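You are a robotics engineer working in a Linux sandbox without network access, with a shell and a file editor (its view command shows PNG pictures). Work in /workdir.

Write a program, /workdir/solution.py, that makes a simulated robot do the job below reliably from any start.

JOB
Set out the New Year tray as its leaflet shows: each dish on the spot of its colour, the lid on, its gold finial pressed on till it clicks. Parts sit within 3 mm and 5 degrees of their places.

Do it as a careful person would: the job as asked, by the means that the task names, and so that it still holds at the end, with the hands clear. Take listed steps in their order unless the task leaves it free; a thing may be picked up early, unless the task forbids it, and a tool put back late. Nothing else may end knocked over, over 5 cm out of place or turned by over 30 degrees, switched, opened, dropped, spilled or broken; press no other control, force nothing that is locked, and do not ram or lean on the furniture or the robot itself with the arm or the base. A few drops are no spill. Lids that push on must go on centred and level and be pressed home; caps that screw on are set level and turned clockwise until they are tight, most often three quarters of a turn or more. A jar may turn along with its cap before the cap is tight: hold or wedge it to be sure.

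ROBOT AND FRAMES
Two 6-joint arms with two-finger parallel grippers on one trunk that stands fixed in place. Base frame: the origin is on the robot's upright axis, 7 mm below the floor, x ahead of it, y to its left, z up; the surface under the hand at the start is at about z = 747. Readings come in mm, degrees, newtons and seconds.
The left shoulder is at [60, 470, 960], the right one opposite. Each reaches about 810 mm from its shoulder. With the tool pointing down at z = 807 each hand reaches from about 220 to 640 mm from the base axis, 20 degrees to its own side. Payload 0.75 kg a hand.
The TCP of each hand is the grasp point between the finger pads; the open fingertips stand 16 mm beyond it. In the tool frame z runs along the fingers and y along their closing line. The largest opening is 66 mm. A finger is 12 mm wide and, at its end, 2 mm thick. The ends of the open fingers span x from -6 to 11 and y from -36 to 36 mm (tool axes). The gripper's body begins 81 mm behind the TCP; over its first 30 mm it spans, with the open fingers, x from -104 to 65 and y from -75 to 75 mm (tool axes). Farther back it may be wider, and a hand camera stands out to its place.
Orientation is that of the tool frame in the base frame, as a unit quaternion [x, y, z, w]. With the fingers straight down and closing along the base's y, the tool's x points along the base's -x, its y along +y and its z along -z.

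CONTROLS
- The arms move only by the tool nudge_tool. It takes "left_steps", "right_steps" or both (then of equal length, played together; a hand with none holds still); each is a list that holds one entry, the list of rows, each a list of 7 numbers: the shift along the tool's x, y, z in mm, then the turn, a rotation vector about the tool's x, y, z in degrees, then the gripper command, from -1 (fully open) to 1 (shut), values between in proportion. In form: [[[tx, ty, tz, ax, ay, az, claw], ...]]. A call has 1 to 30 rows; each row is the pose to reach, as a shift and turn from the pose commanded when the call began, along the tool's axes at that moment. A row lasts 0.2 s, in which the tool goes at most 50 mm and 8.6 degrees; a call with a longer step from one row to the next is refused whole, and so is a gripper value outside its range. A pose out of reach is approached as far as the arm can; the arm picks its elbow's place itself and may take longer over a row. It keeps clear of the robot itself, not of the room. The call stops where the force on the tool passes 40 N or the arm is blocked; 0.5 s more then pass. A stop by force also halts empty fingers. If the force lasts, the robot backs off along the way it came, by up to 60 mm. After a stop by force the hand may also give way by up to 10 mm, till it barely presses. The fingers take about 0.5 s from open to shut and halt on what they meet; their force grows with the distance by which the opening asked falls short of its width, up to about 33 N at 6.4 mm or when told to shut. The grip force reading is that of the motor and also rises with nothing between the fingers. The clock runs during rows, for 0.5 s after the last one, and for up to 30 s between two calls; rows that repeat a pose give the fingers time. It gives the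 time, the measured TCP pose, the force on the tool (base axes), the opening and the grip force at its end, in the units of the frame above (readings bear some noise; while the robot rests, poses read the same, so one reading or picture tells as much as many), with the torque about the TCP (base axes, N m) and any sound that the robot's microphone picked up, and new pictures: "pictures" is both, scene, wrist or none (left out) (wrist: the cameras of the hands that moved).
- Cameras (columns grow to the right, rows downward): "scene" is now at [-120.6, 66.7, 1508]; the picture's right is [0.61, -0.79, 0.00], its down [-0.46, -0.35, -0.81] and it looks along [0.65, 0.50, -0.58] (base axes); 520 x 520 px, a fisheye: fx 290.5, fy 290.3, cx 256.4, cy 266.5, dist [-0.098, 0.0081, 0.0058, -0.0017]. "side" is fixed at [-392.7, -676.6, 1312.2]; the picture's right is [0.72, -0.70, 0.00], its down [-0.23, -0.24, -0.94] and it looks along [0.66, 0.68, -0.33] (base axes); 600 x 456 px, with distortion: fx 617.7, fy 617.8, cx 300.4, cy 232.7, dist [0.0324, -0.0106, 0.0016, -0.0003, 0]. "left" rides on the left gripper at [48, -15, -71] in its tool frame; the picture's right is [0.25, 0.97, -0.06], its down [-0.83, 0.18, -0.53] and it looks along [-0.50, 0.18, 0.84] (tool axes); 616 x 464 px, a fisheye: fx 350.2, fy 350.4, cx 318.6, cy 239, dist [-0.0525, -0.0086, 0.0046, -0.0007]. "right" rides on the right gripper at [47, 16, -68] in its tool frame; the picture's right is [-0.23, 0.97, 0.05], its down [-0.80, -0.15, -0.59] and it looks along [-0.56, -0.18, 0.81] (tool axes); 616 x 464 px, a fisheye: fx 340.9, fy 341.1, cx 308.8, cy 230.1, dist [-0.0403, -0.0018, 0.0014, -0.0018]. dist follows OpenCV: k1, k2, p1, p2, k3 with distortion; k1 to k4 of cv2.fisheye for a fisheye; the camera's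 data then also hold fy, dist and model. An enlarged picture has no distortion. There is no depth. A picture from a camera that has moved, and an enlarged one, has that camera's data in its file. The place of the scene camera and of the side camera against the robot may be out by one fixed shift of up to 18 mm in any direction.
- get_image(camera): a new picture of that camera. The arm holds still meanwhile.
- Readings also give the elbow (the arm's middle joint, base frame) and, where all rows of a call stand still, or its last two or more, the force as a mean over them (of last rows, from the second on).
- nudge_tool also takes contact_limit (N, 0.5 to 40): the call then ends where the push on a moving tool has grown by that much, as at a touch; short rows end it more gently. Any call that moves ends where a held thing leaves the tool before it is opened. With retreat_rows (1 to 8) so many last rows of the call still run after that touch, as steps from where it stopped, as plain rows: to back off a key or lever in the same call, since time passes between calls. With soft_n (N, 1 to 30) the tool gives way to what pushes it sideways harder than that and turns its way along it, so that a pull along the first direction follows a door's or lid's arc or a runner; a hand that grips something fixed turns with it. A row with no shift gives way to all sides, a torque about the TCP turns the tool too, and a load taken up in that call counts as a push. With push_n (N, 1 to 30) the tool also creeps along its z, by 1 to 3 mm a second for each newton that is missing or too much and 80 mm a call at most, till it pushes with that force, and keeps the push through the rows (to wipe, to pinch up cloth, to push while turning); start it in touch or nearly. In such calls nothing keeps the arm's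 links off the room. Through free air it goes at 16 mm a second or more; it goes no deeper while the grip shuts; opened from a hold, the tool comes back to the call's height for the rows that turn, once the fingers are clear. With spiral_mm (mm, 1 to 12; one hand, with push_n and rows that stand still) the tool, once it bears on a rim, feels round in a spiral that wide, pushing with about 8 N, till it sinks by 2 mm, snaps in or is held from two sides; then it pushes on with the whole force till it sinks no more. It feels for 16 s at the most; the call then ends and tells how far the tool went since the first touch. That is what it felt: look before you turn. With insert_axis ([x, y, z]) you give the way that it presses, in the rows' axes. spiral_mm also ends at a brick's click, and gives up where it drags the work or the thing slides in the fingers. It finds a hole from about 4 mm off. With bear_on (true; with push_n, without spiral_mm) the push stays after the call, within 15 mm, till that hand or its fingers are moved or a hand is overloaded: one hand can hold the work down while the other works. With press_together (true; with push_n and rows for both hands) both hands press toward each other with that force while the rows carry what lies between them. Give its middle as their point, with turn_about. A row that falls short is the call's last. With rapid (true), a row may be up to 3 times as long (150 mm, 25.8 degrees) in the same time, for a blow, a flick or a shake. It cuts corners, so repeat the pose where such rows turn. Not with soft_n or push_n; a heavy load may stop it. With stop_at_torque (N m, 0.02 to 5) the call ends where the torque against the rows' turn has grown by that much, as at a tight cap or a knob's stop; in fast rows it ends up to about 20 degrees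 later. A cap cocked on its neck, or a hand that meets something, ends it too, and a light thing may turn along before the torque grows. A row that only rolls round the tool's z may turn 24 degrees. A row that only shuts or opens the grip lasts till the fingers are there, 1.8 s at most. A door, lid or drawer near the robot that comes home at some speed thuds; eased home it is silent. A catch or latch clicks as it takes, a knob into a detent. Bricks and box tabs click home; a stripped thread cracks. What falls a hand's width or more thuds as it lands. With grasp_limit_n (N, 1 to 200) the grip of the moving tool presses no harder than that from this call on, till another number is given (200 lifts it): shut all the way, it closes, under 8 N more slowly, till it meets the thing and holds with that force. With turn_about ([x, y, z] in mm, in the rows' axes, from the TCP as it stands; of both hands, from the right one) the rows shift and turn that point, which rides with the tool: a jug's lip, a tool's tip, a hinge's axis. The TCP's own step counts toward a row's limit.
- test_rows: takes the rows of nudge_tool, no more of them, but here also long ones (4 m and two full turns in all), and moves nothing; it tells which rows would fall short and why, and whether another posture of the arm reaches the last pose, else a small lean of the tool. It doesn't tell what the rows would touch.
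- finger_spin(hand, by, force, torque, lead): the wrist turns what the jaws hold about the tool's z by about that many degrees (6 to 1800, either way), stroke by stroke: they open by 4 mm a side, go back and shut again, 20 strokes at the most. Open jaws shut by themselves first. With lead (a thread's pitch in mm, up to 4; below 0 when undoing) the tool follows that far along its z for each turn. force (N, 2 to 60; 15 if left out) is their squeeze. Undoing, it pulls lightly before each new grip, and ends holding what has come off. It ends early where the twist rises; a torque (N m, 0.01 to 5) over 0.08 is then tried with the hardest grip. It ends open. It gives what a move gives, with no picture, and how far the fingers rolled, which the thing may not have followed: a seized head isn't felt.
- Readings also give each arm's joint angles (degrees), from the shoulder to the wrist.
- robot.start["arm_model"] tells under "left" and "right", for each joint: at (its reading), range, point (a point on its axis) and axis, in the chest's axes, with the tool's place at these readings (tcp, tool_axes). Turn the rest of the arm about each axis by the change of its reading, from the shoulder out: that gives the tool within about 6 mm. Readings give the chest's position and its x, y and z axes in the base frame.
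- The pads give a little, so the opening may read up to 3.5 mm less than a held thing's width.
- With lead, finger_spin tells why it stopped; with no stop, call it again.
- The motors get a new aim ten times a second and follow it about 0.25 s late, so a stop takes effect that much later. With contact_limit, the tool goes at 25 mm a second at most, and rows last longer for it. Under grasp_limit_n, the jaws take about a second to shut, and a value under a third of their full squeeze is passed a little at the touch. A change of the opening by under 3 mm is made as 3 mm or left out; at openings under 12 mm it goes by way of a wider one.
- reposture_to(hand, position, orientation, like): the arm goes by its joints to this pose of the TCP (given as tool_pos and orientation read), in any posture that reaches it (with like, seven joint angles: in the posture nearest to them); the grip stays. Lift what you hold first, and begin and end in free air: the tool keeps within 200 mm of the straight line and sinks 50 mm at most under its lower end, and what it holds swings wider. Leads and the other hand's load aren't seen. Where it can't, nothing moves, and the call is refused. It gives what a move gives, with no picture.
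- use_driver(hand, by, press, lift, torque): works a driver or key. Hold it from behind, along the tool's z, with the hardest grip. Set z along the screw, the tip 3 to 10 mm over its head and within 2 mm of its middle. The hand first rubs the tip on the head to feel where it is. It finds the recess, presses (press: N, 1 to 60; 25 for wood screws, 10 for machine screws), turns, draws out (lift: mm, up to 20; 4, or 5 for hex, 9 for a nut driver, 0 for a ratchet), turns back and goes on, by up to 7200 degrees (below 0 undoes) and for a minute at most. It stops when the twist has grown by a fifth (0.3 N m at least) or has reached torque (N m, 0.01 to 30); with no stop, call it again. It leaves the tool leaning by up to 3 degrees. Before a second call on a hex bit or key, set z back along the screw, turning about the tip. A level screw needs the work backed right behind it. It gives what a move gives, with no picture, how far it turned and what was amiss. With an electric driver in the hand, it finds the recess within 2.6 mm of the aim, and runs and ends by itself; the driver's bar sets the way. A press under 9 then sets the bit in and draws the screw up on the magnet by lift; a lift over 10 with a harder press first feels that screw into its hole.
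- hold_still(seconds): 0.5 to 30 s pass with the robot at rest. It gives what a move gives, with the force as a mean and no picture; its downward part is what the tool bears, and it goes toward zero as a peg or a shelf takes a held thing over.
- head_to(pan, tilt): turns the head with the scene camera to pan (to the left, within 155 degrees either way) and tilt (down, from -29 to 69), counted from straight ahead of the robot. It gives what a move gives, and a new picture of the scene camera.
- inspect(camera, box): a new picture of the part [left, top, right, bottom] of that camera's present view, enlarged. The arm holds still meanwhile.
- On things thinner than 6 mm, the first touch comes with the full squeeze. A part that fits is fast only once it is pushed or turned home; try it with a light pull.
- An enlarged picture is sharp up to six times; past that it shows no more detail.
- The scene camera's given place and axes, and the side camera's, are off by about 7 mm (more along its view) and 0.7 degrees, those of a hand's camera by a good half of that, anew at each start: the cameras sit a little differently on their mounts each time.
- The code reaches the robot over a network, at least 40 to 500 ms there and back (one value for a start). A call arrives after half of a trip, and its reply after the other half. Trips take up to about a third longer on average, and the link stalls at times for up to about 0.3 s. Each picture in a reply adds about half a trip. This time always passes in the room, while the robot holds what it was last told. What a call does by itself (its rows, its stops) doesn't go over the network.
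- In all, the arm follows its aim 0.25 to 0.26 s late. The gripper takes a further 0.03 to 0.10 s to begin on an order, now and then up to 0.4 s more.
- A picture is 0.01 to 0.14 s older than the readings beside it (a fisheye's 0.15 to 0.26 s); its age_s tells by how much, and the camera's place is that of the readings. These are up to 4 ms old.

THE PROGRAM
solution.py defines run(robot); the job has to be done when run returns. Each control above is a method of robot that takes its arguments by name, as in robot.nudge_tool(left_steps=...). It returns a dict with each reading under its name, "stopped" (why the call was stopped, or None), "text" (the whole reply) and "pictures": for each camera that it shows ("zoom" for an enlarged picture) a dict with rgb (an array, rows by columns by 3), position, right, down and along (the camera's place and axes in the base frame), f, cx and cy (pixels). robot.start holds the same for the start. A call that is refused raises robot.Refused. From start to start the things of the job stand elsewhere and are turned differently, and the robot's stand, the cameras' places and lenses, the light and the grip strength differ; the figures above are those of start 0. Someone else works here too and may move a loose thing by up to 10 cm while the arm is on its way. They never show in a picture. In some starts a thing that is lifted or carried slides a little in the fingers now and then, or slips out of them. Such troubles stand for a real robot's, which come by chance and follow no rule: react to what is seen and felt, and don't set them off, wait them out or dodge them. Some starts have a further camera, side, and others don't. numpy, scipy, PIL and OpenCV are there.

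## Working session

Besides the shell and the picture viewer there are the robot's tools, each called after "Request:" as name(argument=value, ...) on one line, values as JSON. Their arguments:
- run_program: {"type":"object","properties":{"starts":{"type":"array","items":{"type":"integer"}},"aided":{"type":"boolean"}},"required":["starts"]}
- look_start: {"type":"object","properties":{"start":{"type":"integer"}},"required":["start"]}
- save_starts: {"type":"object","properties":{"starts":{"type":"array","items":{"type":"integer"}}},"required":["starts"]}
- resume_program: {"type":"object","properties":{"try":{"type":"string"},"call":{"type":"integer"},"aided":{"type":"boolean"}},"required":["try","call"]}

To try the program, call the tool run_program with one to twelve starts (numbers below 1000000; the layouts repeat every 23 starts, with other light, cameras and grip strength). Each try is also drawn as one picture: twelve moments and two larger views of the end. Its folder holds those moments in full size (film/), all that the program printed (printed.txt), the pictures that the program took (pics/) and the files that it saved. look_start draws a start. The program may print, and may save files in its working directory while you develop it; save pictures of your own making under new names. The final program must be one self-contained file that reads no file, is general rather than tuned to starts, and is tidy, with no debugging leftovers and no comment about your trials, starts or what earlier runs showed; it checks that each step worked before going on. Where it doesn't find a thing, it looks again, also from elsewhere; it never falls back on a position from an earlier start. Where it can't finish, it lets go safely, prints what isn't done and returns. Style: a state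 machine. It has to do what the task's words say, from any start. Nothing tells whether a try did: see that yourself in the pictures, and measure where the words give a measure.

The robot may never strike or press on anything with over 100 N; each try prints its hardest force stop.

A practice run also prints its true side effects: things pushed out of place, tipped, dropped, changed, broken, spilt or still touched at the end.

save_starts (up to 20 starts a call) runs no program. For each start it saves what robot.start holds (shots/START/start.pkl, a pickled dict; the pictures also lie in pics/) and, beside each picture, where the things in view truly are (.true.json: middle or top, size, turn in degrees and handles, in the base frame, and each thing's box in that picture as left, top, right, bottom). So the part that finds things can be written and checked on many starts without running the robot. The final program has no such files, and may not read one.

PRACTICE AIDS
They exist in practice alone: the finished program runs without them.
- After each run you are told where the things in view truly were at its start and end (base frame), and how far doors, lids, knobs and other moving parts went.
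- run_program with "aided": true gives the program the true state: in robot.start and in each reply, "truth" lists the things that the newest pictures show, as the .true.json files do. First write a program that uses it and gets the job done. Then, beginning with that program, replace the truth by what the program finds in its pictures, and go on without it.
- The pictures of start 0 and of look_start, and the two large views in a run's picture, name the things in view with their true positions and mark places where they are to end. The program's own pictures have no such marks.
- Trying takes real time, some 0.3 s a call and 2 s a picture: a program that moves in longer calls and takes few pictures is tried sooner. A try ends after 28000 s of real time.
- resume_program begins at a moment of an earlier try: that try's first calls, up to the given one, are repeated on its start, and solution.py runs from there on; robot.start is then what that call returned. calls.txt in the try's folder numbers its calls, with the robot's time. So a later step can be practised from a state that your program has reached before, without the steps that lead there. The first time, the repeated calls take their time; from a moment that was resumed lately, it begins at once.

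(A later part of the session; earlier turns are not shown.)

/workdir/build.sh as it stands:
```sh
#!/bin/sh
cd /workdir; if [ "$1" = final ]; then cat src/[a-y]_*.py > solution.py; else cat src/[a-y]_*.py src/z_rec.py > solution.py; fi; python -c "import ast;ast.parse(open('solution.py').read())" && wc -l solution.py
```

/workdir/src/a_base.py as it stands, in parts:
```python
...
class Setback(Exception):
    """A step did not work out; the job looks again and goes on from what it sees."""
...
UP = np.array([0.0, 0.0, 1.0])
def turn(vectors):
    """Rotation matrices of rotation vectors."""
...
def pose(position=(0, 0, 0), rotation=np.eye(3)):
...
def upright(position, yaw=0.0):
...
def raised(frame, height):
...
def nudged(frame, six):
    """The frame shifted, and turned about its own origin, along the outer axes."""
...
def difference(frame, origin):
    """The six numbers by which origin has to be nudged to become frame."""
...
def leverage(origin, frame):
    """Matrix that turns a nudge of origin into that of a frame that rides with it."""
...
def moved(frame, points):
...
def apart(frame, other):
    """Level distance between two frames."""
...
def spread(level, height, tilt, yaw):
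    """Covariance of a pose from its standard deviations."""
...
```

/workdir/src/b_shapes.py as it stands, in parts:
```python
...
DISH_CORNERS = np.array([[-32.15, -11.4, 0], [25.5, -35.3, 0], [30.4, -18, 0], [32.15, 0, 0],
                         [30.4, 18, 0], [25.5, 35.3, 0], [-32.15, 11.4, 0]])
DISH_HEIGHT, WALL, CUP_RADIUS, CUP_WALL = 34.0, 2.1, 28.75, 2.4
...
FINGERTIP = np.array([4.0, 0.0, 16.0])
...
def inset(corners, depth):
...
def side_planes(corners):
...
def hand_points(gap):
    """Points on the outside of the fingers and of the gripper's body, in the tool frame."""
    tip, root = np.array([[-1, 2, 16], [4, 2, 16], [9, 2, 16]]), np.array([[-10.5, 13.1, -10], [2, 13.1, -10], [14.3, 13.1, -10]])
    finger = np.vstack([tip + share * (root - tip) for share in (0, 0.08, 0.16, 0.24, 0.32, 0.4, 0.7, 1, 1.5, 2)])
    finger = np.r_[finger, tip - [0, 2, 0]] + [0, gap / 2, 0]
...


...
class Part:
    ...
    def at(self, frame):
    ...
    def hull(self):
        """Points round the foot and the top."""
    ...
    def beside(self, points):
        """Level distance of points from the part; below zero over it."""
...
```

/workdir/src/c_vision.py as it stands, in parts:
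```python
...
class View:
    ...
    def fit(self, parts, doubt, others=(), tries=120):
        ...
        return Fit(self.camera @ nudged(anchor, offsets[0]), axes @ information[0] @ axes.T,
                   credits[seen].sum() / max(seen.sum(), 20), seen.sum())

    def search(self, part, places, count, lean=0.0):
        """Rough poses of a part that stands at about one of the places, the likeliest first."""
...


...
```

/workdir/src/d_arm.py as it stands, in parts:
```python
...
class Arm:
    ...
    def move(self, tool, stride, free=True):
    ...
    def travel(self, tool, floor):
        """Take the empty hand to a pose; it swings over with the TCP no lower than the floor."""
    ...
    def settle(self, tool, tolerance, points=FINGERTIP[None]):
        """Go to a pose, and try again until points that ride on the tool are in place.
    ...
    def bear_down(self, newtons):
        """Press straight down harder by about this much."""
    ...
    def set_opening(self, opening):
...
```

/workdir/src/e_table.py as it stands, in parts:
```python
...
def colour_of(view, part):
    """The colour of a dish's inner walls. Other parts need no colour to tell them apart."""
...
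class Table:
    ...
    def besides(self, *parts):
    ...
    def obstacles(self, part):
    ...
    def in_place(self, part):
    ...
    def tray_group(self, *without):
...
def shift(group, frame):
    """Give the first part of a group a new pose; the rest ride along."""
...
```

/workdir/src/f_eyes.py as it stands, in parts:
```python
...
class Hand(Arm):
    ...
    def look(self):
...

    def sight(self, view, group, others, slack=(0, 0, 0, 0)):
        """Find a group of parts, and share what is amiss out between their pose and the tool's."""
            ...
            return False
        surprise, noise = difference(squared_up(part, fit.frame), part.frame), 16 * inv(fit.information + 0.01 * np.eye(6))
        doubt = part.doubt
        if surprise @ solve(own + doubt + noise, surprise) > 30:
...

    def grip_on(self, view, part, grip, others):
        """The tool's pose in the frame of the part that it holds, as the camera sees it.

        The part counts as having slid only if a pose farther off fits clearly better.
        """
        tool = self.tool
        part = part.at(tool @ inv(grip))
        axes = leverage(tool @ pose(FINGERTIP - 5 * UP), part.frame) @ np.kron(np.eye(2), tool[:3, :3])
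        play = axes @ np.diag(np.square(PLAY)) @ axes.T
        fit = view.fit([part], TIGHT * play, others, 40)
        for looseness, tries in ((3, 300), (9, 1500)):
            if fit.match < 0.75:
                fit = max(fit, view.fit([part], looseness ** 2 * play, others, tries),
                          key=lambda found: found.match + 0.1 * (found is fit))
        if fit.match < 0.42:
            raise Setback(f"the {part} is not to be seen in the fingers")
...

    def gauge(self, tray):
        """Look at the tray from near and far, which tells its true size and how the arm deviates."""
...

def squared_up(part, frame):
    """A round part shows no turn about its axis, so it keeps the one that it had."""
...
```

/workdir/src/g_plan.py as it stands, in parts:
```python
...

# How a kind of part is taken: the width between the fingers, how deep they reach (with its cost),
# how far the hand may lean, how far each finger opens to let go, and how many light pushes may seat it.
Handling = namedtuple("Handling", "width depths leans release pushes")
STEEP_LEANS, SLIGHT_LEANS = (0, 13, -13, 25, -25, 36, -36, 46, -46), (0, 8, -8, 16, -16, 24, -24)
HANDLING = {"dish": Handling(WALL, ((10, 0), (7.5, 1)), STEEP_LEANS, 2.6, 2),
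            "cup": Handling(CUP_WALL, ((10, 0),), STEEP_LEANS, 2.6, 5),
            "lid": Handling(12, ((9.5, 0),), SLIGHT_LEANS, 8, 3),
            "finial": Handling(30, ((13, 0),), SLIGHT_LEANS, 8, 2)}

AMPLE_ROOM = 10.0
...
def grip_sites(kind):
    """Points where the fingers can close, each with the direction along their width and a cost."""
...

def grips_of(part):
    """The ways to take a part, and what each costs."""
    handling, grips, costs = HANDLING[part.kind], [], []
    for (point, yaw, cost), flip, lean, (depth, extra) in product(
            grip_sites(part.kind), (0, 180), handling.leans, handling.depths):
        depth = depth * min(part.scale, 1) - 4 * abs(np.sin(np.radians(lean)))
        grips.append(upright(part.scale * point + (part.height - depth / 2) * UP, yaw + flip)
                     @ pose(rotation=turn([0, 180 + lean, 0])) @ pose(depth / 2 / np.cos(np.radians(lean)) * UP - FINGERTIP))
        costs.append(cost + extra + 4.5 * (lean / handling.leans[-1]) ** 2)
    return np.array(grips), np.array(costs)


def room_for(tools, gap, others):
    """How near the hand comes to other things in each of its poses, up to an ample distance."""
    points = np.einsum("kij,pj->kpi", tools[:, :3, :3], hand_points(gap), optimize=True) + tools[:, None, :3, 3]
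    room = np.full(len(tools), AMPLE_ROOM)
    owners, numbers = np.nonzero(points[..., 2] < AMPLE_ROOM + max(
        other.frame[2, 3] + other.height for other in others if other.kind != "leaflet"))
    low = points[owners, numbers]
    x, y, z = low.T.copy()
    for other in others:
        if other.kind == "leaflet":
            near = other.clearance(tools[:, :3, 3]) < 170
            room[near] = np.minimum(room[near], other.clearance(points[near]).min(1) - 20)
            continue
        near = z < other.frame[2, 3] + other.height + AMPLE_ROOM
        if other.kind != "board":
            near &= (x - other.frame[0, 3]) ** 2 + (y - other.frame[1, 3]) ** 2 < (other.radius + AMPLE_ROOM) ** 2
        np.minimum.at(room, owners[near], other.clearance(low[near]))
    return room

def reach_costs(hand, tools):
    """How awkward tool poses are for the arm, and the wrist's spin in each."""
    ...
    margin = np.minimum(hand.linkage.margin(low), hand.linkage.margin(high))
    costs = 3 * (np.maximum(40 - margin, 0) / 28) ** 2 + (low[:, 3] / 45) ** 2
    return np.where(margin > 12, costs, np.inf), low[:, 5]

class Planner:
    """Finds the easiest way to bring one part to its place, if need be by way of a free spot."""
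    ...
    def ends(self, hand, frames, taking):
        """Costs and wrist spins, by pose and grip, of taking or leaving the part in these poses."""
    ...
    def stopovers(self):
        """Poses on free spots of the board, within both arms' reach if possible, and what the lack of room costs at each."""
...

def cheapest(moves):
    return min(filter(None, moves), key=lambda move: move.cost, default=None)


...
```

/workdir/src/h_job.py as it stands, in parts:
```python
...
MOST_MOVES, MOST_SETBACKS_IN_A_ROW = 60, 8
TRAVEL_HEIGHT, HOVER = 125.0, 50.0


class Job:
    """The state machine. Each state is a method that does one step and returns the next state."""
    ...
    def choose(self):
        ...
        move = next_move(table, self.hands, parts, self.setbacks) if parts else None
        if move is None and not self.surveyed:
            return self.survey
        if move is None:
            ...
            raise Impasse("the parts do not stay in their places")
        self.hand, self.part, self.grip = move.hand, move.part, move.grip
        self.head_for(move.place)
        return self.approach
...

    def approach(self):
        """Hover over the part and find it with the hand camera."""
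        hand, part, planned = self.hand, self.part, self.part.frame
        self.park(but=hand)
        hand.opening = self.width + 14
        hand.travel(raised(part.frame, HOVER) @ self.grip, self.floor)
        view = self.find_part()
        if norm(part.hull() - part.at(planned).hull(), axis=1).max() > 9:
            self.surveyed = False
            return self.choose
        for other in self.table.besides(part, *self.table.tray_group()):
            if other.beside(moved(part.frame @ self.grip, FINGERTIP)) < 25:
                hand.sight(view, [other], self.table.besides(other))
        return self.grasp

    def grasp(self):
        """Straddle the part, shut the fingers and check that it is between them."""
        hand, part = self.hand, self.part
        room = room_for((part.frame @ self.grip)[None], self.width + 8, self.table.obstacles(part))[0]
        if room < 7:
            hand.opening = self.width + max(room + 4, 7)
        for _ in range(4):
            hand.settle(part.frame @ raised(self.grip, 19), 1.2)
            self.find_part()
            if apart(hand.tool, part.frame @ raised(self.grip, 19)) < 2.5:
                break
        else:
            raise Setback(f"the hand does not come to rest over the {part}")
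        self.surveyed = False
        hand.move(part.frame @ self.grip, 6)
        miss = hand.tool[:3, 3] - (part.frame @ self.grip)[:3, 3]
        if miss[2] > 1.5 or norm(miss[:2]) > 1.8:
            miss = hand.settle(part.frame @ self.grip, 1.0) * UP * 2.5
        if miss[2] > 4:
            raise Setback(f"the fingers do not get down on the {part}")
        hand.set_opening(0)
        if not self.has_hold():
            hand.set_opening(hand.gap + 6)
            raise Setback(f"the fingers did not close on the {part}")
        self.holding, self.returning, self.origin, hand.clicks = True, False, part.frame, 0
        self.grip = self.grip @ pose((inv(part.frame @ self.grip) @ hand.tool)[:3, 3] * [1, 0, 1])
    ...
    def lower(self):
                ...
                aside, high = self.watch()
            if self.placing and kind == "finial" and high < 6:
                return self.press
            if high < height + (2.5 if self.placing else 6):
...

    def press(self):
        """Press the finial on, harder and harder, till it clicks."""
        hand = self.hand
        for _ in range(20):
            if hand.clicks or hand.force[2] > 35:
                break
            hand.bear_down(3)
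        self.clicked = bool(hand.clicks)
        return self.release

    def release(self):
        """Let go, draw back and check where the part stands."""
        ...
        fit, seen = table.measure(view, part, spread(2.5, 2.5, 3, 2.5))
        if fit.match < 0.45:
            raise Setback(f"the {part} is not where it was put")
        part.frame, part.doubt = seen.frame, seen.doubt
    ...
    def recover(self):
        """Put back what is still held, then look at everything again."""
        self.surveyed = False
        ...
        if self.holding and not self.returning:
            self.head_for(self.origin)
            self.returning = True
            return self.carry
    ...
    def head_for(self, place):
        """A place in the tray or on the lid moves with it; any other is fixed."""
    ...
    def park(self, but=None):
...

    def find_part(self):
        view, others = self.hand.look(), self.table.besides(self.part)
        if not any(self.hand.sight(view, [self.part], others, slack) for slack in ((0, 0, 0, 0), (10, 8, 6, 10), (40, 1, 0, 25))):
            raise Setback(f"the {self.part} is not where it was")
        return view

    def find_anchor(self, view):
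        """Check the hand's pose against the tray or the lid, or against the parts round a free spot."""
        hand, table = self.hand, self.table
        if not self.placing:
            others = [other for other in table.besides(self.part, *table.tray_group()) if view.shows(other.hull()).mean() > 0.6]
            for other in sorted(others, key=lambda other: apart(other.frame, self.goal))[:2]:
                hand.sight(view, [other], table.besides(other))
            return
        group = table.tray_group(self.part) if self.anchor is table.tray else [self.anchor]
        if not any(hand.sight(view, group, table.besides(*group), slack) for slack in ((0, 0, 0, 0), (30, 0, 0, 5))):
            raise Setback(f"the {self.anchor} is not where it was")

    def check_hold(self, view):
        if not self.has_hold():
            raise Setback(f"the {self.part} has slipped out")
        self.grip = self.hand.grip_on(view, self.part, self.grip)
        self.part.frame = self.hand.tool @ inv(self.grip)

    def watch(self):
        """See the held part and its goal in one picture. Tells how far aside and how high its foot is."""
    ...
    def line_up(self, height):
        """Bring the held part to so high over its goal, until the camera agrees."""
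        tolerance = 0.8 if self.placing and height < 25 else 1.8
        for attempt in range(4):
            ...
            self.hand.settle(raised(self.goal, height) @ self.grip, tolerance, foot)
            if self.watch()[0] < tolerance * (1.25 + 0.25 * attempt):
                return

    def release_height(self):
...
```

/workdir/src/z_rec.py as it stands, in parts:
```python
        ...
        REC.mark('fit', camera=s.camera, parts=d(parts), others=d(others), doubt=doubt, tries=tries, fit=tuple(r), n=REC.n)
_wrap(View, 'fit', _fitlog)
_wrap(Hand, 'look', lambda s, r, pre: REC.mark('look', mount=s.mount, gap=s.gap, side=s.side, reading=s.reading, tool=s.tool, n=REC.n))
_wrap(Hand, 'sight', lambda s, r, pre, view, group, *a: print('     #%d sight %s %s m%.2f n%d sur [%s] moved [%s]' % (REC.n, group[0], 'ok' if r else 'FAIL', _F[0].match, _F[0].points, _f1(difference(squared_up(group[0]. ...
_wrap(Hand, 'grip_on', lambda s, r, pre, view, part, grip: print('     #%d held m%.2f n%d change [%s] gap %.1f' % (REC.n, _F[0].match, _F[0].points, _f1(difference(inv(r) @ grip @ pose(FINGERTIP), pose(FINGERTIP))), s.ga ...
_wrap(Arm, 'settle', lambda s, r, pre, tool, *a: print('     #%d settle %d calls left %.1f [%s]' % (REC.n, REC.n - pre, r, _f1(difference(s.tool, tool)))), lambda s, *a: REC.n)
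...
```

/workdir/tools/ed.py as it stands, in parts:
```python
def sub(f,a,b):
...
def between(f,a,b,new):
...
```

```bash
cd /workdir && cat > /tmp/e.py <<'EOF'
exec(open('/workdir/tools/ed.py').read())
sub('c_vision.py','    def search(self, part','''    def refit(self, parts, doubts, others, enough):
        """Fit within ever wider doubts till the match is enough. A pose farther off has to fit clearly better."""
        best = None
        for doubt in doubts:
            fit = self.fit(parts, doubt, others, int(np.clip(4 * np.trace(doubt), 60, 4000)))
            if best is None or fit.match > best.match + 0.12:
                best = fit
            if best.match > enough:
                break
        return best

    def search(self, part''')
sub('c_vision.py','credits[seen].sum() / max(seen.sum(), 20), seen.sum())','credits[seen].sum() / max(seen.sum(), 20), seen.sum())')
between('f_eyes.py','    def sight(','        surprise, noise = difference(squared_up(part, fit.frame), part.frame), 16','''    def sight(self, view, group, others, slacks=()):
        """Find a group of parts, and share what is amiss out between their pose and the tool's.

        slacks are further doubts to be tried if the group is not where it was.
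        """
        part, joints, tool = group[0], self.joints, self.tool
        lever = leverage(tool, part.frame)
        own = lever @ self.deviation.doubt(joints) @ lever.T
        reach = own + part.doubt + spread(1.5, 1.5, 0.5, 1)
        least = 0.48 if part.kind == "tray" else 0.6
        fit = view.refit(group, [reach + slack for slack in (0, *slacks)], others, least + 0.1)
        if fit.match < least or fit.points < 25 or colour_of(view, part.at(fit.frame)) not in (part.colour, "unseen"):
            return False
''')
sub('f_eyes.py','16 * inv(fit.information + 0.01 * np.eye(6))\n        doubt = part.doubt','noise_of(fit)\n        doubt = part.doubt')
between('f_eyes.py','    def grip_on','    def gauge','''    def grip_on(self, view, part, grip, others):
        """The tool's pose in the frame of the part that it holds, as the camera sees it."""
        tool = self.tool
        part = part.at(tool @ inv(grip))
        axes = leverage(tool @ pose(FINGERTIP - 5 * UP), part.frame) @ np.kron(np.eye(2), tool[:3, :3])
        play, *slides = (axes @ np.diag(np.square(sizes)) @ axes.T for sizes in (
            [0.8, 0.3, 0.7, 0.7, 1.2, 1.2], [3, 0.8, 3, 2, 5, 3], [6, 1, 5, 4, 14, 5]))
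        fit = view.refit([part], [play, *slides], others, 0.78)
        if fit.match < 0.45:
            raise Setback(f"the {part} is not to be seen in the fingers")
        surprise, noise = difference(squared_up(part, fit.frame), part.frame), noise_of(fit)
        play = play * max(1, surprise @ solve(play + noise, surprise) / 4)
        return inv(nudged(part.frame, play @ solve(play + noise, surprise))) @ tool

''')
sub('f_eyes.py','def squared_up','''def noise_of(fit):
    return 10 * inv(fit.information + 0.01 * np.eye(6))


def squared_up''')
sub('b_shapes.py','0.32, 0.4, 0.7, 1, 1.5, 2)','0.32, 0.42, 0.6, 0.8, 1, 1.4, 2)')

sub('g_plan.py','''STEEP_LEANS, SLIGHT_LEANS = (0, 13, -13, 25, -25, 36, -36, 46, -46), (0, 8, -8, 16, -16, 24, -24)
HANDLING = {"dish": Handling(WALL, ((10, 0), (7.5, 1)), STEEP_LEANS, 2.6, 2),
            "cup": Handling(CUP_WALL, ((10, 0),), STEEP_LEANS, 2.6, 5),
            "lid": Handling(12, ((9.5, 0),), SLIGHT_LEANS, 8, 3),
            "finial": Handling(30, ((13, 0),), SLIGHT_LEANS, 8, 2)}
''','''WALL_LEANS = {0: 0, 13: 0.4, 25: 1.3, 36: 2.8, 46: 4.5, 55: 7.5}
HANDLING = {"dish": Handling(WALL, {10: 0, 7.5: 1}, WALL_LEANS, 2.6, 2),
            "cup": Handling(CUP_WALL, {10: 0}, WALL_LEANS, 2.6, 5),
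            "lid": Handling(12, {9.5: 0}, {0: 0, 8: 0.5, 16: 2, 24: 4.5, 34: 12}, 8, 3),
            "finial": Handling(30, {13: 0}, {0: 0, 8: 0.5, 16: 2, 24: 4.5, 36: 12, 50: 20}, 8, 2)}
''')
sub('g_plan.py','''# How a kind of part is taken: the width between the fingers, how deep they reach (with its cost),
# how far the hand may lean, how far each finger opens to let go, and how many light pushes may seat it.''','''# How a kind of part is taken: the width between the fingers, how deep they reach and how far the hand
# leans (each with its cost), how far each finger opens to let go, and how many light pushes may seat it.''')
between('g_plan.py','def grips_of','def room_for','''def grips_of(part):
    """The ways to take a part, and what each costs."""
    handling, grips, costs = HANDLING[part.kind], [], []
    leans = sorted({way * lean for lean in handling.leans for way in (-1, 1)})
    for (point, yaw, cost), flip, lean, depth in product(grip_sites(part.kind), (0, 180), leans, handling.depths):
        costs.append(cost + handling.depths[depth] + handling.leans[abs(lean)])
        depth = depth * min(part.scale, 1) - 4 * abs(np.sin(np.radians(lean)))
        grips.append(upright(part.scale * point + (part.height - depth / 2) * UP, yaw + flip)
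                     @ pose(rotation=turn([0, 180 + lean, 0])) @ pose(depth / 2 / np.cos(np.radians(lean)) * UP - FINGERTIP))
    room = room_inside(part, np.array(grips), WALL + 8)
    return np.array(grips)[room > 0], (costs + 0.1 * np.maximum(3 - room, 0) ** 2)[room > 0]


def hand_at(tools, gap):
    return np.einsum("kij,pj->kpi", tools[:, :3, :3], hand_points(gap), optimize=True) + tools[:, None, :3, 3]


def room_inside(part, grips, gap):
    """How near the finger in a dish comes to the walls other than the one that it grips."""
    if part.kind != "dish":
        return np.full(len(grips), AMPLE_ROOM)
    points, walls = hand_at(grips, gap), side_planes(part.scale * inset(DISH_CORNERS, WALL))
    beyond = points @ walls[:, :3].T + walls[:, 3]
    gripped = abs(grips[:, None, :3, 1] @ walls[:, :3].T) > 0.85
    room = np.maximum(-np.where(gripped, -np.inf, beyond).max(2), points[..., 2] - part.height)
    return np.where(np.where(gripped, beyond, -np.inf).max(2) < 0, room, AMPLE_ROOM).min(1)


''')
sub('g_plan.py','''    points = np.einsum("kij,pj->kpi", tools[:, :3, :3], hand_points(gap), optimize=True) + tools[:, None, :3, 3]
    room = np.full(len(tools), AMPLE_ROOM)''','''    points, room = hand_at(tools, gap), np.full(len(tools), AMPLE_ROOM)''')
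sub('g_plan.py','''+ (low[:, 3] / 45) ** 2
    return np.where(margin > 12, costs, np.inf), low[:, 5]''','''+ (low[:, 3] / 45) ** 2 + np.maximum(15 - margin, 0)
    return np.where(margin > 5, costs, np.inf), low[:, 5]''')
sub('g_plan.py','''

def cheapest''','''
    def resting_place(self, hand, grip):
        """The handiest free spot for the part that the hand holds; None if there is none."""
        frames, costs = self.stopovers()
        if not frames:
            return None
        self.grips = grip[None]
        efforts, spins = self.ends(hand, frames, False)
        costs = costs + efforts[:, 0] + ((spins[:, 0] - hand.joints[5]) / 100) ** 2 + apart(np.array(frames), self.part.frame) / 100
        return frames[costs.argmin()] if costs.min() < np.inf else None


def cheapest''')

sub('h_job.py','''        if move is None and not self.surveyed:
            return self.survey''','''        if not self.surveyed and not (move and table.in_place(move.part.at(move.place))):
            return self.survey''')
between('h_job.py','    def approach(self):','        hand.set_opening(0)','''    def approach(self):
        """Hover over the part and find it with the hand camera."""
        hand, part = self.hand, self.part
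        self.park(but=hand)
        hand.opening = self.width + 14
        hand.travel(raised(part.frame, HOVER) @ self.grip, self.floor)
        view = self.find_part()
        if not self.plan_holds():
            return self.choose
        for other in self.table.besides(part, *self.table.tray_group()):
            if other.beside(moved(part.frame @ self.grip, FINGERTIP)) < 25:
                hand.sight(view, [other], self.table.besides(other))
        return self.grasp

    def grasp(self):
        """Straddle the part, shut the fingers and check that it is between them."""
        hand, part = self.hand, self.part
        room = min(*room_for((part.frame @ self.grip)[None], self.width + 8, self.table.obstacles(part)),
                   *room_inside(part, self.grip[None], self.width + 8) + 3)
        if room < 7:
            hand.opening = self.width + max(room + 4, 7)
        for _ in range(4):
            hand.settle(part.frame @ raised(self.grip, 19), 1.2)
            self.find_part()
            if not self.plan_holds():
                return self.choose
            if apart(hand.tool, part.frame @ raised(self.grip, 19)) < 2.5:
                break
        else:
            raise Setback(f"the hand does not come to rest over the {part}")
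        self.surveyed, aim = False, part.frame @ self.grip
        hand.move(aim, 6)
        if hand.tool[2, 3] > aim[2, 3] + 2 or apart(hand.tool, aim) > (1.8 if self.width > 5 else 3):
            hand.settle(aim, 1.2)
        if hand.tool[2, 3] > aim[2, 3] + 4:
            raise Setback(f"the fingers do not get down on the {part}")
''')
sub('h_job.py','''        self.hand, self.part, self.grip = move.hand, move.part, move.grip
''','''        self.hand, self.part, self.grip, self.origin = move.hand, move.part, move.grip, move.part.frame
''')
sub('h_job.py','self.holding, self.returning, self.origin, hand.clicks = True, False, part.frame, 0','self.holding, self.returning, hand.clicks = True, False, 0')
sub('h_job.py','''            if self.placing and kind == "finial" and high < 6:
                return self.press''','''            if self.placing and kind in ("cup", "finial") and high < 5:
                return self.press''')
between('h_job.py','    def press(self):','    def release','''    def press(self):
        """Press the cup lightly into its ring, or the finial on, harder and harder, till it clicks."""
        hand, finial = self.hand, self.part.kind == "finial"
        for _ in range(20 if finial else 5):
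            if hand.clicks or hand.force[2] > (35 if finial else 10):
                break
            hand.bear_down(3)
        self.clicked = finial and hand.clicks > 0
        return self.release

''')
sub('h_job.py','if fit.match < 0.45:\n            raise Setback(f"the {part} is not where it was put")','if fit.match < 0.5:\n            raise Setback(f"the {part} is not where it was put")')
sub('h_job.py','''        """Put back what is still held, then look at everything again."""''','''        """Put down what is still held, then look at everything again."""''')
sub('h_job.py','''            self.head_for(self.origin)
''','''            spot = Planner(self.table, self.hands, self.part, 0).resting_place(self.hand, self.grip)
            self.head_for(self.origin if spot is None else spot)
''')
between('h_job.py','    def find_part(self):','    def find_anchor','''    def find_part(self):
        view = self.hand.look()
        if not self.hand.sight(view, [self.part], self.table.besides(self.part), (PUSHED, TIPPED, PUSHED + TURNED)):
            raise Setback(f"the {self.part} is not where it was")
        return view

    def plan_holds(self):
        """Whether the part lies about as the plan took it to, and within reach."""
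        part = self.part
        if norm(part.hull() - part.at(self.origin).hull(), axis=1).max() > 9:
            self.surveyed = False
            return False
        return reach_costs(self.hand, (part.frame @ self.grip)[None])[0][0] < np.inf

''')
between('h_job.py','        group = table.tray_group(self.part) if','    def check_hold','''        group = table.tray_group(self.part)
        shown = group if self.anchor is table.tray else [self.anchor]
        before = self.anchor.frame
        if not hand.sight(view, shown, table.besides(*shown), (PUSHED,)):
            raise Setback(f"the {self.anchor} is not where it was")
        if shown is not group:
            shift(table.tray_group(self.part, self.anchor), self.anchor.frame @ inv(before) @ table.tray.frame)

''')
sub('h_job.py','self.hand.grip_on(view, self.part, self.grip)','self.hand.grip_on(view, self.part, self.grip, self.table.besides(self.part))')
sub('h_job.py','TRAVEL_HEIGHT, HOVER = 125.0, 50.0\n','''TRAVEL_HEIGHT, HOVER = 125.0, 50.0
# The ways in which a part may have left the pose in which it was last seen.
PUSHED, TIPPED, TURNED = spread(45, 1, 0, 4), spread(10, 10, 7, 8), spread(0, 0, 0, 30)
''')
sub('h_job.py','''            if self.watch()[0] < tolerance * (1.25 + 0.25 * attempt):
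                return
''','''            aside = self.watch()[0]
            if aside < tolerance * (1.25 + 0.25 * attempt):
                return
        if aside > 5:
            raise Setback(f"the {self.part} cannot be lined up")
''')
sub('h_job.py','tolerance = 0.8 if','tolerance = 0.9 if')
sub('z_rec.py','lambda s, r, pre, view, part, grip: print','lambda s, r, pre, view, part, grip, others: print')
sub('z_rec.py',"_wrap(View, 'fit', _fitlog)","_wrap(View, 'fit', _fitlog)\n_wrap(View, 'refit', lambda s, r, pre, parts, doubts, others, enough: r is _F[0] or _fitlog(s, r, pre, parts, doubts[0], others))")
EOF
python /tmp/e.py; ./build.sh;  export OMP_NUM_THREADS=1 OPENBLAS_NUM_THREADS=1; (python /tmp/t8.py 'range(0,23,2)' > /tmp/o1 & python /tmp/t8.py 'range(1,23,2)' > /tmp/o2; wait; cat /tmp/o1 /tmp/o2 | sed -E 's/ [cgwbylf][0-9]*:[0-3]//g')
```

```text
1935 solution.py
0 g25:5 Rb>36:10 Ry>:3 3s
2 Rc>:3 g>25:6 Rw>:4 Rb>:3 Rb>13:4 Ry>:3 Ry>13:4 10s
4 c25:4 Rw>:4 Rw>13:6 Rb>:3 yT:2 Ry>25:5 6s
6 c36:4 Rg>25:6 Rw>13:4 Rw>25:7 b>36:11 Ry>:4 6s
8 Rc>:3 Rg>25:6 Rw>36:9 Rb>:3 b>46:15 Ry>:4 7s
10 Rc>25:6 g36:6 Rw>25:7 Rw>36:11 b>46:15 Ry>:4 y>25:6 6s
12 Ry>13:4 Ry>36:8 3s
14 g>25:6 Rw>13:4 2s
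16 Rw>:3 Rw>25:6 Rb>13:4 Ry>:3 5s
18 Rg>:4 Rb>13:4 Rb>25:6 Ry>:3 5s
20 Rw>:3 Rb>13:3 b>36:8 Ry>:3 Ry>25:5 7s
22 Rg>13:4 Rw>25:6 Rw>25:7 b25:4 4s
1 Rc>13:4 Rg>25:6 Rw>13:3 Rw>:4 Rb>:3 Rb>:3 Ry>:3 Ry>13:4 11s
3 Ry>25:7 2s
5 Rg>:5 Rw>36:9 2s
7 Rg>13:5 Rw>:3 Rb>25:6 Ry>:3 4s
9 Rc>13:4 Rg>13:6 Rw>:4 Rw>25:7 Rb>13:5 Ry>:3 y>36:9 8s
11 Rg>13:4 g>25:7 Rw>13:4 Rw>13:5 Rb>13:4 Ry>:3 6s
13 Rg>:4 Rw>:3 Rw>36:8 Rb>:4 Ry>13:4 5s
15 b36:4 Rb>36:9 3s
17 Rg>:5 Rg>25:7 b>36:8 Ry>:3 y>25:5 7s
19 Rc>13:4 Rg>25:5 Rg>46:14 Rw>25:8 Rb>:4 Rb>13:7 Ry>:3 Ry>36:10 7s
21 Rg>25:5 Rw>:4 Rb>:3 y13T:3 Ry>:4 4s
```

```bash
cd /workdir && ls && wc -l src/*.py && cat build.sh && cat src/a_base.py src/b_shapes.py
```

```text
build.sh
exp
pics
runs
shots
solution.py
src
start0
tools
  118 src/a_base.py
  254 src/b_shapes.py
  247 src/c_vision.py
  307 src/d_arm.py
  215 src/e_table.py
  140 src/f_eyes.py
  196 src/g_plan.py
  389 src/h_job.py
   69 src/z_rec.py
 1935 total
#!/bin/sh
cd /workdir; if [ "$1" = final ]; then cat src/[a-y]_*.py > solution.py; else cat src/[a-y]_*.py src/z_rec.py > solution.py; fi; python -c "import ast;ast.parse(open('solution.py').read())" && wc -l solution.py
"""Set out the New Year tray: the cup, the eight dishes, the lid and its finial.

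The head camera surveys the board; the hand cameras guide each grip and each placing by
fitting the outlines of the parts. The job itself is a state machine (class Job, at the end).
Lengths are in mm, angles in degrees, and a pose is a 4 x 4 matrix.
"""
from collections import Counter, namedtuple
from dataclasses import dataclass, field, replace
from functools import cached_property
from itertools import product

import cv2
import numpy as np
from numpy.linalg import inv, norm, solve
from scipy.ndimage import map_coordinates
from scipy.optimize import linear_sum_assignment
from scipy.spatial import ConvexHull
from scipy.spatial.transform import Rotation


class Setback(Exception):
    """A step did not work out; the job looks again and goes on from what it sees."""


class Impasse(Exception):
    """The job cannot be finished."""


# ---------------------------------------------------------------- geometry

UP = np.array([0.0, 0.0, 1.0])


def turn(vectors):
    """Rotation matrices of rotation vectors."""
    vectors = np.radians(np.asarray(vectors, float))
    if vectors.ndim == 1:
        return cv2.Rodrigues(vectors)[0]
    return Rotation.from_rotvec(vectors).as_matrix()


def turn_vector(matrix):
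    return Rotation.from_matrix(matrix[:3, :3]).as_rotvec(degrees=True)


def pose(position=(0, 0, 0), rotation=np.eye(3)):
    count = np.broadcast_shapes(np.shape(position)[:-1], np.shape(rotation)[:-2])
    result = np.zeros(count + (4, 4))
    result[..., :3, :3], result[..., :3, 3], result[..., 3, 3] = rotation, position, 1
    return result


def upright(position, yaw=0.0):
    return pose(position, turn(np.multiply.outer(yaw, UP)))


def raised(frame, height):
    return pose(height * UP) @ frame


def nudged(frame, six):
    """The frame shifted, and turned about its own origin, along the outer axes."""
    six = np.asarray(six, float)
    return pose(frame[..., :3, 3] + six[..., :3], turn(six[..., 3:]) @ frame[..., :3, :3])


def difference(frame, origin):
    """The six numbers by which origin has to be nudged to become frame."""
    return np.r_[frame[:3, 3] - origin[:3, 3], turn_vector(frame[:3, :3] @ origin[:3, :3].T)]


def leverage(origin, frame):
    """Matrix that turns a nudge of origin into that of a frame that rides with it."""
    result = np.eye(6)
    result[:3, 3:] = np.radians(np.cross(np.eye(3), frame[:3, 3] - origin[:3, 3])).T
    return result


def moved(frame, points):
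    return np.asarray(points, float) @ frame[:3, :3].T + frame[:3, 3]


def yaw_of(frame):
    return np.degrees(np.arctan2(frame[1, 0] - frame[0, 1], frame[0, 0] + frame[1, 1]))


def tilt_of(frame):
    return np.degrees(np.arccos(np.clip(frame[2, 2], -1, 1)))


def apart(frame, other):
    """Level distance between two frames."""
    return norm(frame[..., :2, 3] - other[..., :2, 3], axis=-1)


def unit(vectors):
    return vectors / (norm(vectors, axis=-1, keepdims=True) + 1e-12)


def bearing(angle):
    """Level unit vectors for angles about the vertical."""
    angle = np.radians(angle)
    return np.stack([np.cos(angle), np.sin(angle), np.zeros_like(angle)], -1)


def heading(vector):
    return np.degrees(np.arctan2(vector[1], vector[0]))


def grid(*axes):
    return np.stack(np.meshgrid(*axes, indexing="ij"), -1).reshape(-1, len(axes)).astype(float)


def spread(level, height, tilt, yaw):
    """Covariance of a pose from its standard deviations."""
    return np.diag(np.maximum([level, level, height, tilt, tilt, yaw], 1e-2) ** 2.0)


# ---------------------------------------------------------------- shapes

# Proportions of the set, for a tray 216 mm across. Its true scale is measured at each start.
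TRAY_RADIUS, TRAY_FLOOR, DIVIDER_TOP, RIM_TOP = 108.0, 8.0, 15.6, 22.0
SPOT_CIRCLE, SPOT_RADIUS, SLOT_CIRCLE = 68.0, 13.1, 66.35
DISH_CORNERS = np.array([[-32.15, -11.4, 0], [25.5, -35.3, 0], [30.4, -18, 0], [32.15, 0, 0],
                         [30.4, 18, 0], [25.5, 35.3, 0], [-32.15, 11.4, 0]])
DISH_HEIGHT, WALL, CUP_RADIUS, CUP_WALL = 34.0, 2.1, 28.75, 2.4
LID_TOP, FLANGE_TOP, STUD_TOP = 42.0, 44.3, 57.0
FINIAL_PROFILE = np.array([[12, 0], [12, 13], [15, 17], [15, 23.5], [13.6, 25.6], [10, 27.6], [5, 28.7], [0, 29]])
PAGE = pose(rotation=turn([0, 30, 0]))
PAGE_CORNERS = np.array([[0, 210, 0], [0, -210, 0], [0, -210, 297], [0, 210, 297]])
PAGE_COLUMNS, PAGE_ROWS = np.linspace(201, -201, 6), (267, 137, 7)
BOARD_CORNERS, BOARD_THICKNESS = np.array([[-170, -380, 0], [170, -380, 0], [170, 380, 0], [-170, 380, 0.0]]), 12.0
FINGERTIP = np.array([4.0, 0.0, 16.0])

# Edges are rows of a point and the edge's direction there. A block is a convex body that hides
# what lies behind its opaque faces; a column is an upright prism that the hand has to avoid.
Block = namedtuple("Block", "planes opaque")
Column = namedtuple("Column", "sides top")


def line_edges(start, end, spacing=2.5):
    start, end = np.asarray(start, float), np.asarray(end, float)
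    count = max(int(norm(end - start) / spacing), 2)
    shares = (np.arange(count)[:, None] + 0.8) / (count + 0.6)
    return np.c_[start + shares * (end - start), np.tile(unit(end - start), (count, 1))]


def loop_edges(corners, spacing=2.5):
    return np.vstack([line_edges(a, b, spacing) for a, b in zip(corners, np.roll(corners, -1, 0))])


def circle_edges(radius, height, spacing=2.5, centre=(0, 0, 0)):
    angles = np.linspace(0, 360, int(2 * np.pi * radius / spacing), endpoint=False)
    return np.c_[radius * bearing(angles) + height * UP + centre, bearing(angles + 90)]


def circle(radius):
    return radius * bearing(np.arange(0, 360, 10.0))


def wall_normals(corners):
    return unit(np.cross(np.roll(corners, -1, 0) - corners, UP))


def inset(corners, depth):
    after = wall_normals(corners)
    before = np.roll(after, 1, 0)
    return corners - depth * (after + before) / (1 + (after * before).sum(1, keepdims=True))


def side_planes(corners):
    normals = wall_normals(corners)
    return np.c_[normals, -(normals * corners).sum(1)]


def tube(corners, low, high, floor=False, roof=False):
    planes = np.r_[side_planes(corners), [[0, 0, -1, low], [0, 0, 1, -high]]]
    return Block(planes, np.r_[np.ones(len(corners), bool), floor, roof])


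def hidden(block, points, eye):
    """Which points the block hides from the eye; all are given in the block's frame."""
    starts = points @ block.planes[:, :3].T + block.planes[:, 3]
    slopes = (eye - points) @ block.planes[:, :3].T + 1e-9
    crossings = -starts / slopes
    entries, exits = np.where(slopes < 0, crossings, -np.inf), np.where(slopes > 0, crossings, np.inf)
    first, last = entries.max(1), exits.min(1)
    return (first < last) & (first < 1) & (
        (first > 0) & block.opaque[entries.argmax(1)] | (last > 0) & block.opaque[exits.argmin(1)])


@dataclass
class Shape:
    """What a kind of part looks like and the room that it takes up."""

    creases: list
    blocks: list = field(default_factory=list)
    columns: list = field(default_factory=list)
    footprint: np.ndarray = None
    profile: np.ndarray = None

    def __post_init__(self):
        self.creases = np.vstack(self.creases)
        self.height = max([column.top for column in self.columns], default=0)

    def edges(self, eye):
        """The creases and, for a round part, its silhouette as seen from the eye."""
        if self.profile is None:
            return self.creases
        rim = np.vstack([radius * bearing(np.arange(0, 360, 7.5)) + height * UP for radius, height in self.profile])
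        along = unit(rim.mean(0) - eye)
        across = unit(np.cross(along, [0.6, 0.8, 0] if abs(along[2]) > 0.9 else UP))
        flat = (rim - eye) @ np.c_[across, np.cross(along, across)] / ((rim - eye) @ along)[:, None]
        corners = rim[ConvexHull(flat).vertices]
        starts, ends = corners, np.roll(corners, -1, 0)
        short = norm(ends - starts, axis=1) < 5
        straight = ~short & (abs(norm(starts[:, :2], axis=1) - norm(ends[:, :2], axis=1)) < 0.1)
        arcs = np.c_[(starts + ends) / 2, unit(ends - starts)][short & (starts[:, 2] > 0)]
        return np.vstack([self.creases, arcs] + [line_edges(*pair) for pair in zip(starts[straight], ends[straight])])


def dish_shape():
    top = DISH_HEIGHT * UP
    creases = [loop_edges(DISH_CORNERS + top, 2), loop_edges(inset(DISH_CORNERS, WALL) + top, 2),
               loop_edges(DISH_CORNERS, 3)] + [line_edges(c, c + top, 3) for c in DISH_CORNERS[[0, 1, 5, 6]]]
    return Shape(creases, [tube(inset(DISH_CORNERS, 0.1), 0.8, DISH_HEIGHT - 0.1, floor=True)],
                 [Column(side_planes(DISH_CORNERS), DISH_HEIGHT)], DISH_CORNERS)


def cup_shape():
    creases = [circle_edges(CUP_RADIUS, DISH_HEIGHT), circle_edges(CUP_RADIUS - CUP_WALL, DISH_HEIGHT),
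               circle_edges(CUP_RADIUS, 0)]
    return Shape(creases, [tube(circle(CUP_RADIUS - 0.1), 0.8, DISH_HEIGHT - 0.1, floor=True)],
                 [Column(side_planes(circle(CUP_RADIUS)), DISH_HEIGHT)], circle(CUP_RADIUS),
                 np.array([[CUP_RADIUS, 0], [CUP_RADIUS, DISH_HEIGHT]]))


def tray_shape():
    creases = [circle_edges(30, DIVIDER_TOP, 4), circle_edges(32, DIVIDER_TOP, 4), circle_edges(99.8, RIM_TOP, 8),
               circle_edges(102.7, RIM_TOP, 8), circle_edges(TRAY_RADIUS, TRAY_FLOOR, 8), circle_edges(TRAY_RADIUS, 0, 8)]
    for angle in np.arange(0, 360, 45.0):
        creases.append(circle_edges(SPOT_RADIUS, TRAY_FLOOR, 3, SPOT_CIRCLE * bearing(angle)))
        divider = upright(15 * UP, angle + 22.5)
        creases += [line_edges(*moved(divider, [[33, side, 0], [98, side, 0]]), 5) for side in (-1, 1)]
    return Shape(creases, [tube(circle(101.3), 0, RIM_TOP - 0.1), tube(circle(TRAY_RADIUS - 0.2), -1, TRAY_FLOOR - 0.1, roof=True)],
                 [Column(side_planes(circle(103)), RIM_TOP), Column(side_planes(circle(TRAY_RADIUS)), TRAY_FLOOR)],
                 circle(TRAY_RADIUS))


def lid_shape():
    creases = [circle_edges(TRAY_RADIUS, LID_TOP, 5), circle_edges(96, LID_TOP, 5), circle_edges(TRAY_RADIUS, 0, 8),
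               circle_edges(18, FLANGE_TOP, 2)]
    blocks = [tube(circle(TRAY_RADIUS - 0.2), 0, LID_TOP - 0.1), tube(circle(96.5), LID_TOP - 12, LID_TOP - 0.1),
              tube(circle(17.8), LID_TOP, FLANGE_TOP - 0.1, roof=True), tube(circle(6), LID_TOP, STUD_TOP, roof=True)]
    return Shape(creases, blocks, [Column(side_planes(circle(TRAY_RADIUS)), FLANGE_TOP),
                                   Column(side_planes(circle(6)), STUD_TOP)], circle(TRAY_RADIUS))


def finial_shape():
    height = FINIAL_PROFILE[-1, 1]
    return Shape([circle_edges(12, 0)], [tube(circle(11.9), 0, 17, roof=True), tube(circle(14.5), 17, 24, True, True)],
                 [Column(side_planes(circle(15)), height)], circle(15), FINIAL_PROFILE)


def leaflet_shape():
    lines = [([0, y, PAGE_ROWS[0]], [0, y, PAGE_ROWS[-1]]) for y in PAGE_COLUMNS]
    lines += [([0, PAGE_COLUMNS[0], z], [0, PAGE_COLUMNS[-1], z]) for z in PAGE_ROWS]
    corners = moved(PAGE, PAGE_CORNERS)
    sides = np.array([[*-PAGE[:3, 0], 0], [0, 1, 0, -210], [0, -1, 0, -210]])
    return Shape([loop_edges(corners, 8)] + [line_edges(*moved(PAGE, line), 25) for line in lines],
                 columns=[Column(sides, corners[:, 2].max())])


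def board_shape():
    return Shape([loop_edges(BOARD_CORNERS + height * UP, 8) for height in (0, BOARD_THICKNESS)],
                 [tube(inset(BOARD_CORNERS, 0.1), -1, BOARD_THICKNESS - 0.1, roof=True)],
                 [Column(side_planes(BOARD_CORNERS), BOARD_THICKNESS)])


SHAPES = {"tray": tray_shape(), "cup": cup_shape(), "dish": dish_shape(), "lid": lid_shape(),
          "finial": finial_shape(), "leaflet": leaflet_shape(), "board": board_shape()}


def finger_pieces(gap):
    """Corners of the convex pieces of both fingers, in the tool frame."""
    blade = [[-1, 0, 16], [9, 0, 16], [-1, 2, 16], [9, 2, 16], [14.3, 2, -10], [14.3, 13.1, -10],
             [-10.5, 2, -10], [-10.5, 13.1, -10]]
    shank = blade[4:] + [[x, y, -35] for x in (-19, 20) for y in (4, 26)]
    knuckle = [[x, y, z] for x in (-28, 28) for y, z in ((5, -47), (5, -80), (27, -47), (27, -80))]
    return [(np.array(piece) + [0, gap / 2, 0]) * [1, side, 1] for piece in (blade, shank, shank[4:] + knuckle)
            for side in (-1, 1)]


def hand_points(gap):
    """Points on the outside of the fingers and of the gripper's body, in the tool frame."""
    tip, root = np.array([[-1, 2, 16], [4, 2, 16], [9, 2, 16]]), np.array([[-10.5, 13.1, -10], [2, 13.1, -10], [14.3, 13.1, -10]])
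    finger = np.vstack([tip + share * (root - tip) for share in (0, 0.08, 0.16, 0.24, 0.32, 0.42, 0.6, 0.8, 1, 1.4, 2)])
    finger = np.r_[finger, tip - [0, 2, 0]] + [0, gap / 2, 0]
    body = np.r_[grid([-25, 25], [40, 75], [-75]), grid([60], [0, 35], [-68]), grid([-104, -60], [0, 35], [-92])]
    return np.vstack([np.r_[finger, body] * [1, side, 1] for side in (-1, 1)])


def finger_shape(gap):
    """The outline of the fingertips, against which a hand camera's place is checked."""
    ends = np.array([[[9.01, 2.05, 16.07], [14.29, 13.12, -10]], [[9.01, 0.07, 16.07], [-0.87, 0.07, 16.07]],
                     [[-0.87, 0.07, 16.07], [-18.81, 4.9, -35]]]) + [0, gap / 2, 0]
    return Shape([line_edges(*pair, 2) for side in (-1, 1) for pair in ends * [1, side, 1]])


@dataclass(eq=False)
class Part:
    """A thing of the job, and where it is believed to be."""

    kind: str
    frame: np.ndarray
    scale: float
    colour: str = ""
    doubt: np.ndarray = field(default_factory=lambda: spread(2, 0.3, 0, 1.5))
    shape: Shape = None

    def __post_init__(self):
        self.shape = self.shape or SHAPES[self.kind]

    def __str__(self):
        return f"{self.colour} {self.kind}".strip()

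    @property
    def height(self):
        return self.scale * self.shape.height

    @property
    def radius(self):
        return self.scale * norm(self.shape.footprint, axis=1).max()

    def at(self, frame):
        return replace(self, frame=frame)

    def outer(self, points):
        return moved(self.frame, self.scale * np.asarray(points, float))

    def inner(self, points):
        return moved(inv(self.frame), points) / self.scale

    def edges(self, eye):
        edges = self.shape.edges(self.inner(eye))
        return np.c_[self.outer(edges[:, :3]), edges[:, 3:] @ self.frame[:3, :3].T]

    def hides(self, points, eye):
        points, eye = self.inner(points), self.inner(eye)
        result = np.zeros(len(points), bool)
        for block in self.shape.blocks:
            result |= hidden(block, points, eye)
        return result

    def hull(self):
        """Points round the foot and the top."""
        foot = loop_edges(self.shape.footprint, 8)[:, :3]
        foot = np.r_[foot, self.shape.footprint] if self.kind == "dish" else self.shape.footprint
        return self.outer(np.r_[foot, foot + self.shape.columns[0].top * UP, [self.shape.height * UP]])

    def beside(self, points):
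        """Level distance of points from the part; below zero over it."""
        sides = self.shape.columns[0].sides
        return self.scale * (self.inner(points) @ sides[:, :3].T + sides[:, 3]).max(-1)

    def clearance(self, points):
        """Distance of points from the part; below zero inside it."""
        points = self.inner(points)
        return self.scale * np.min([np.maximum((points @ column.sides[:, :3].T + column.sides[:, 3]).max(-1),
                                               points[..., 2] - column.top) for column in self.shape.columns], 0)
```

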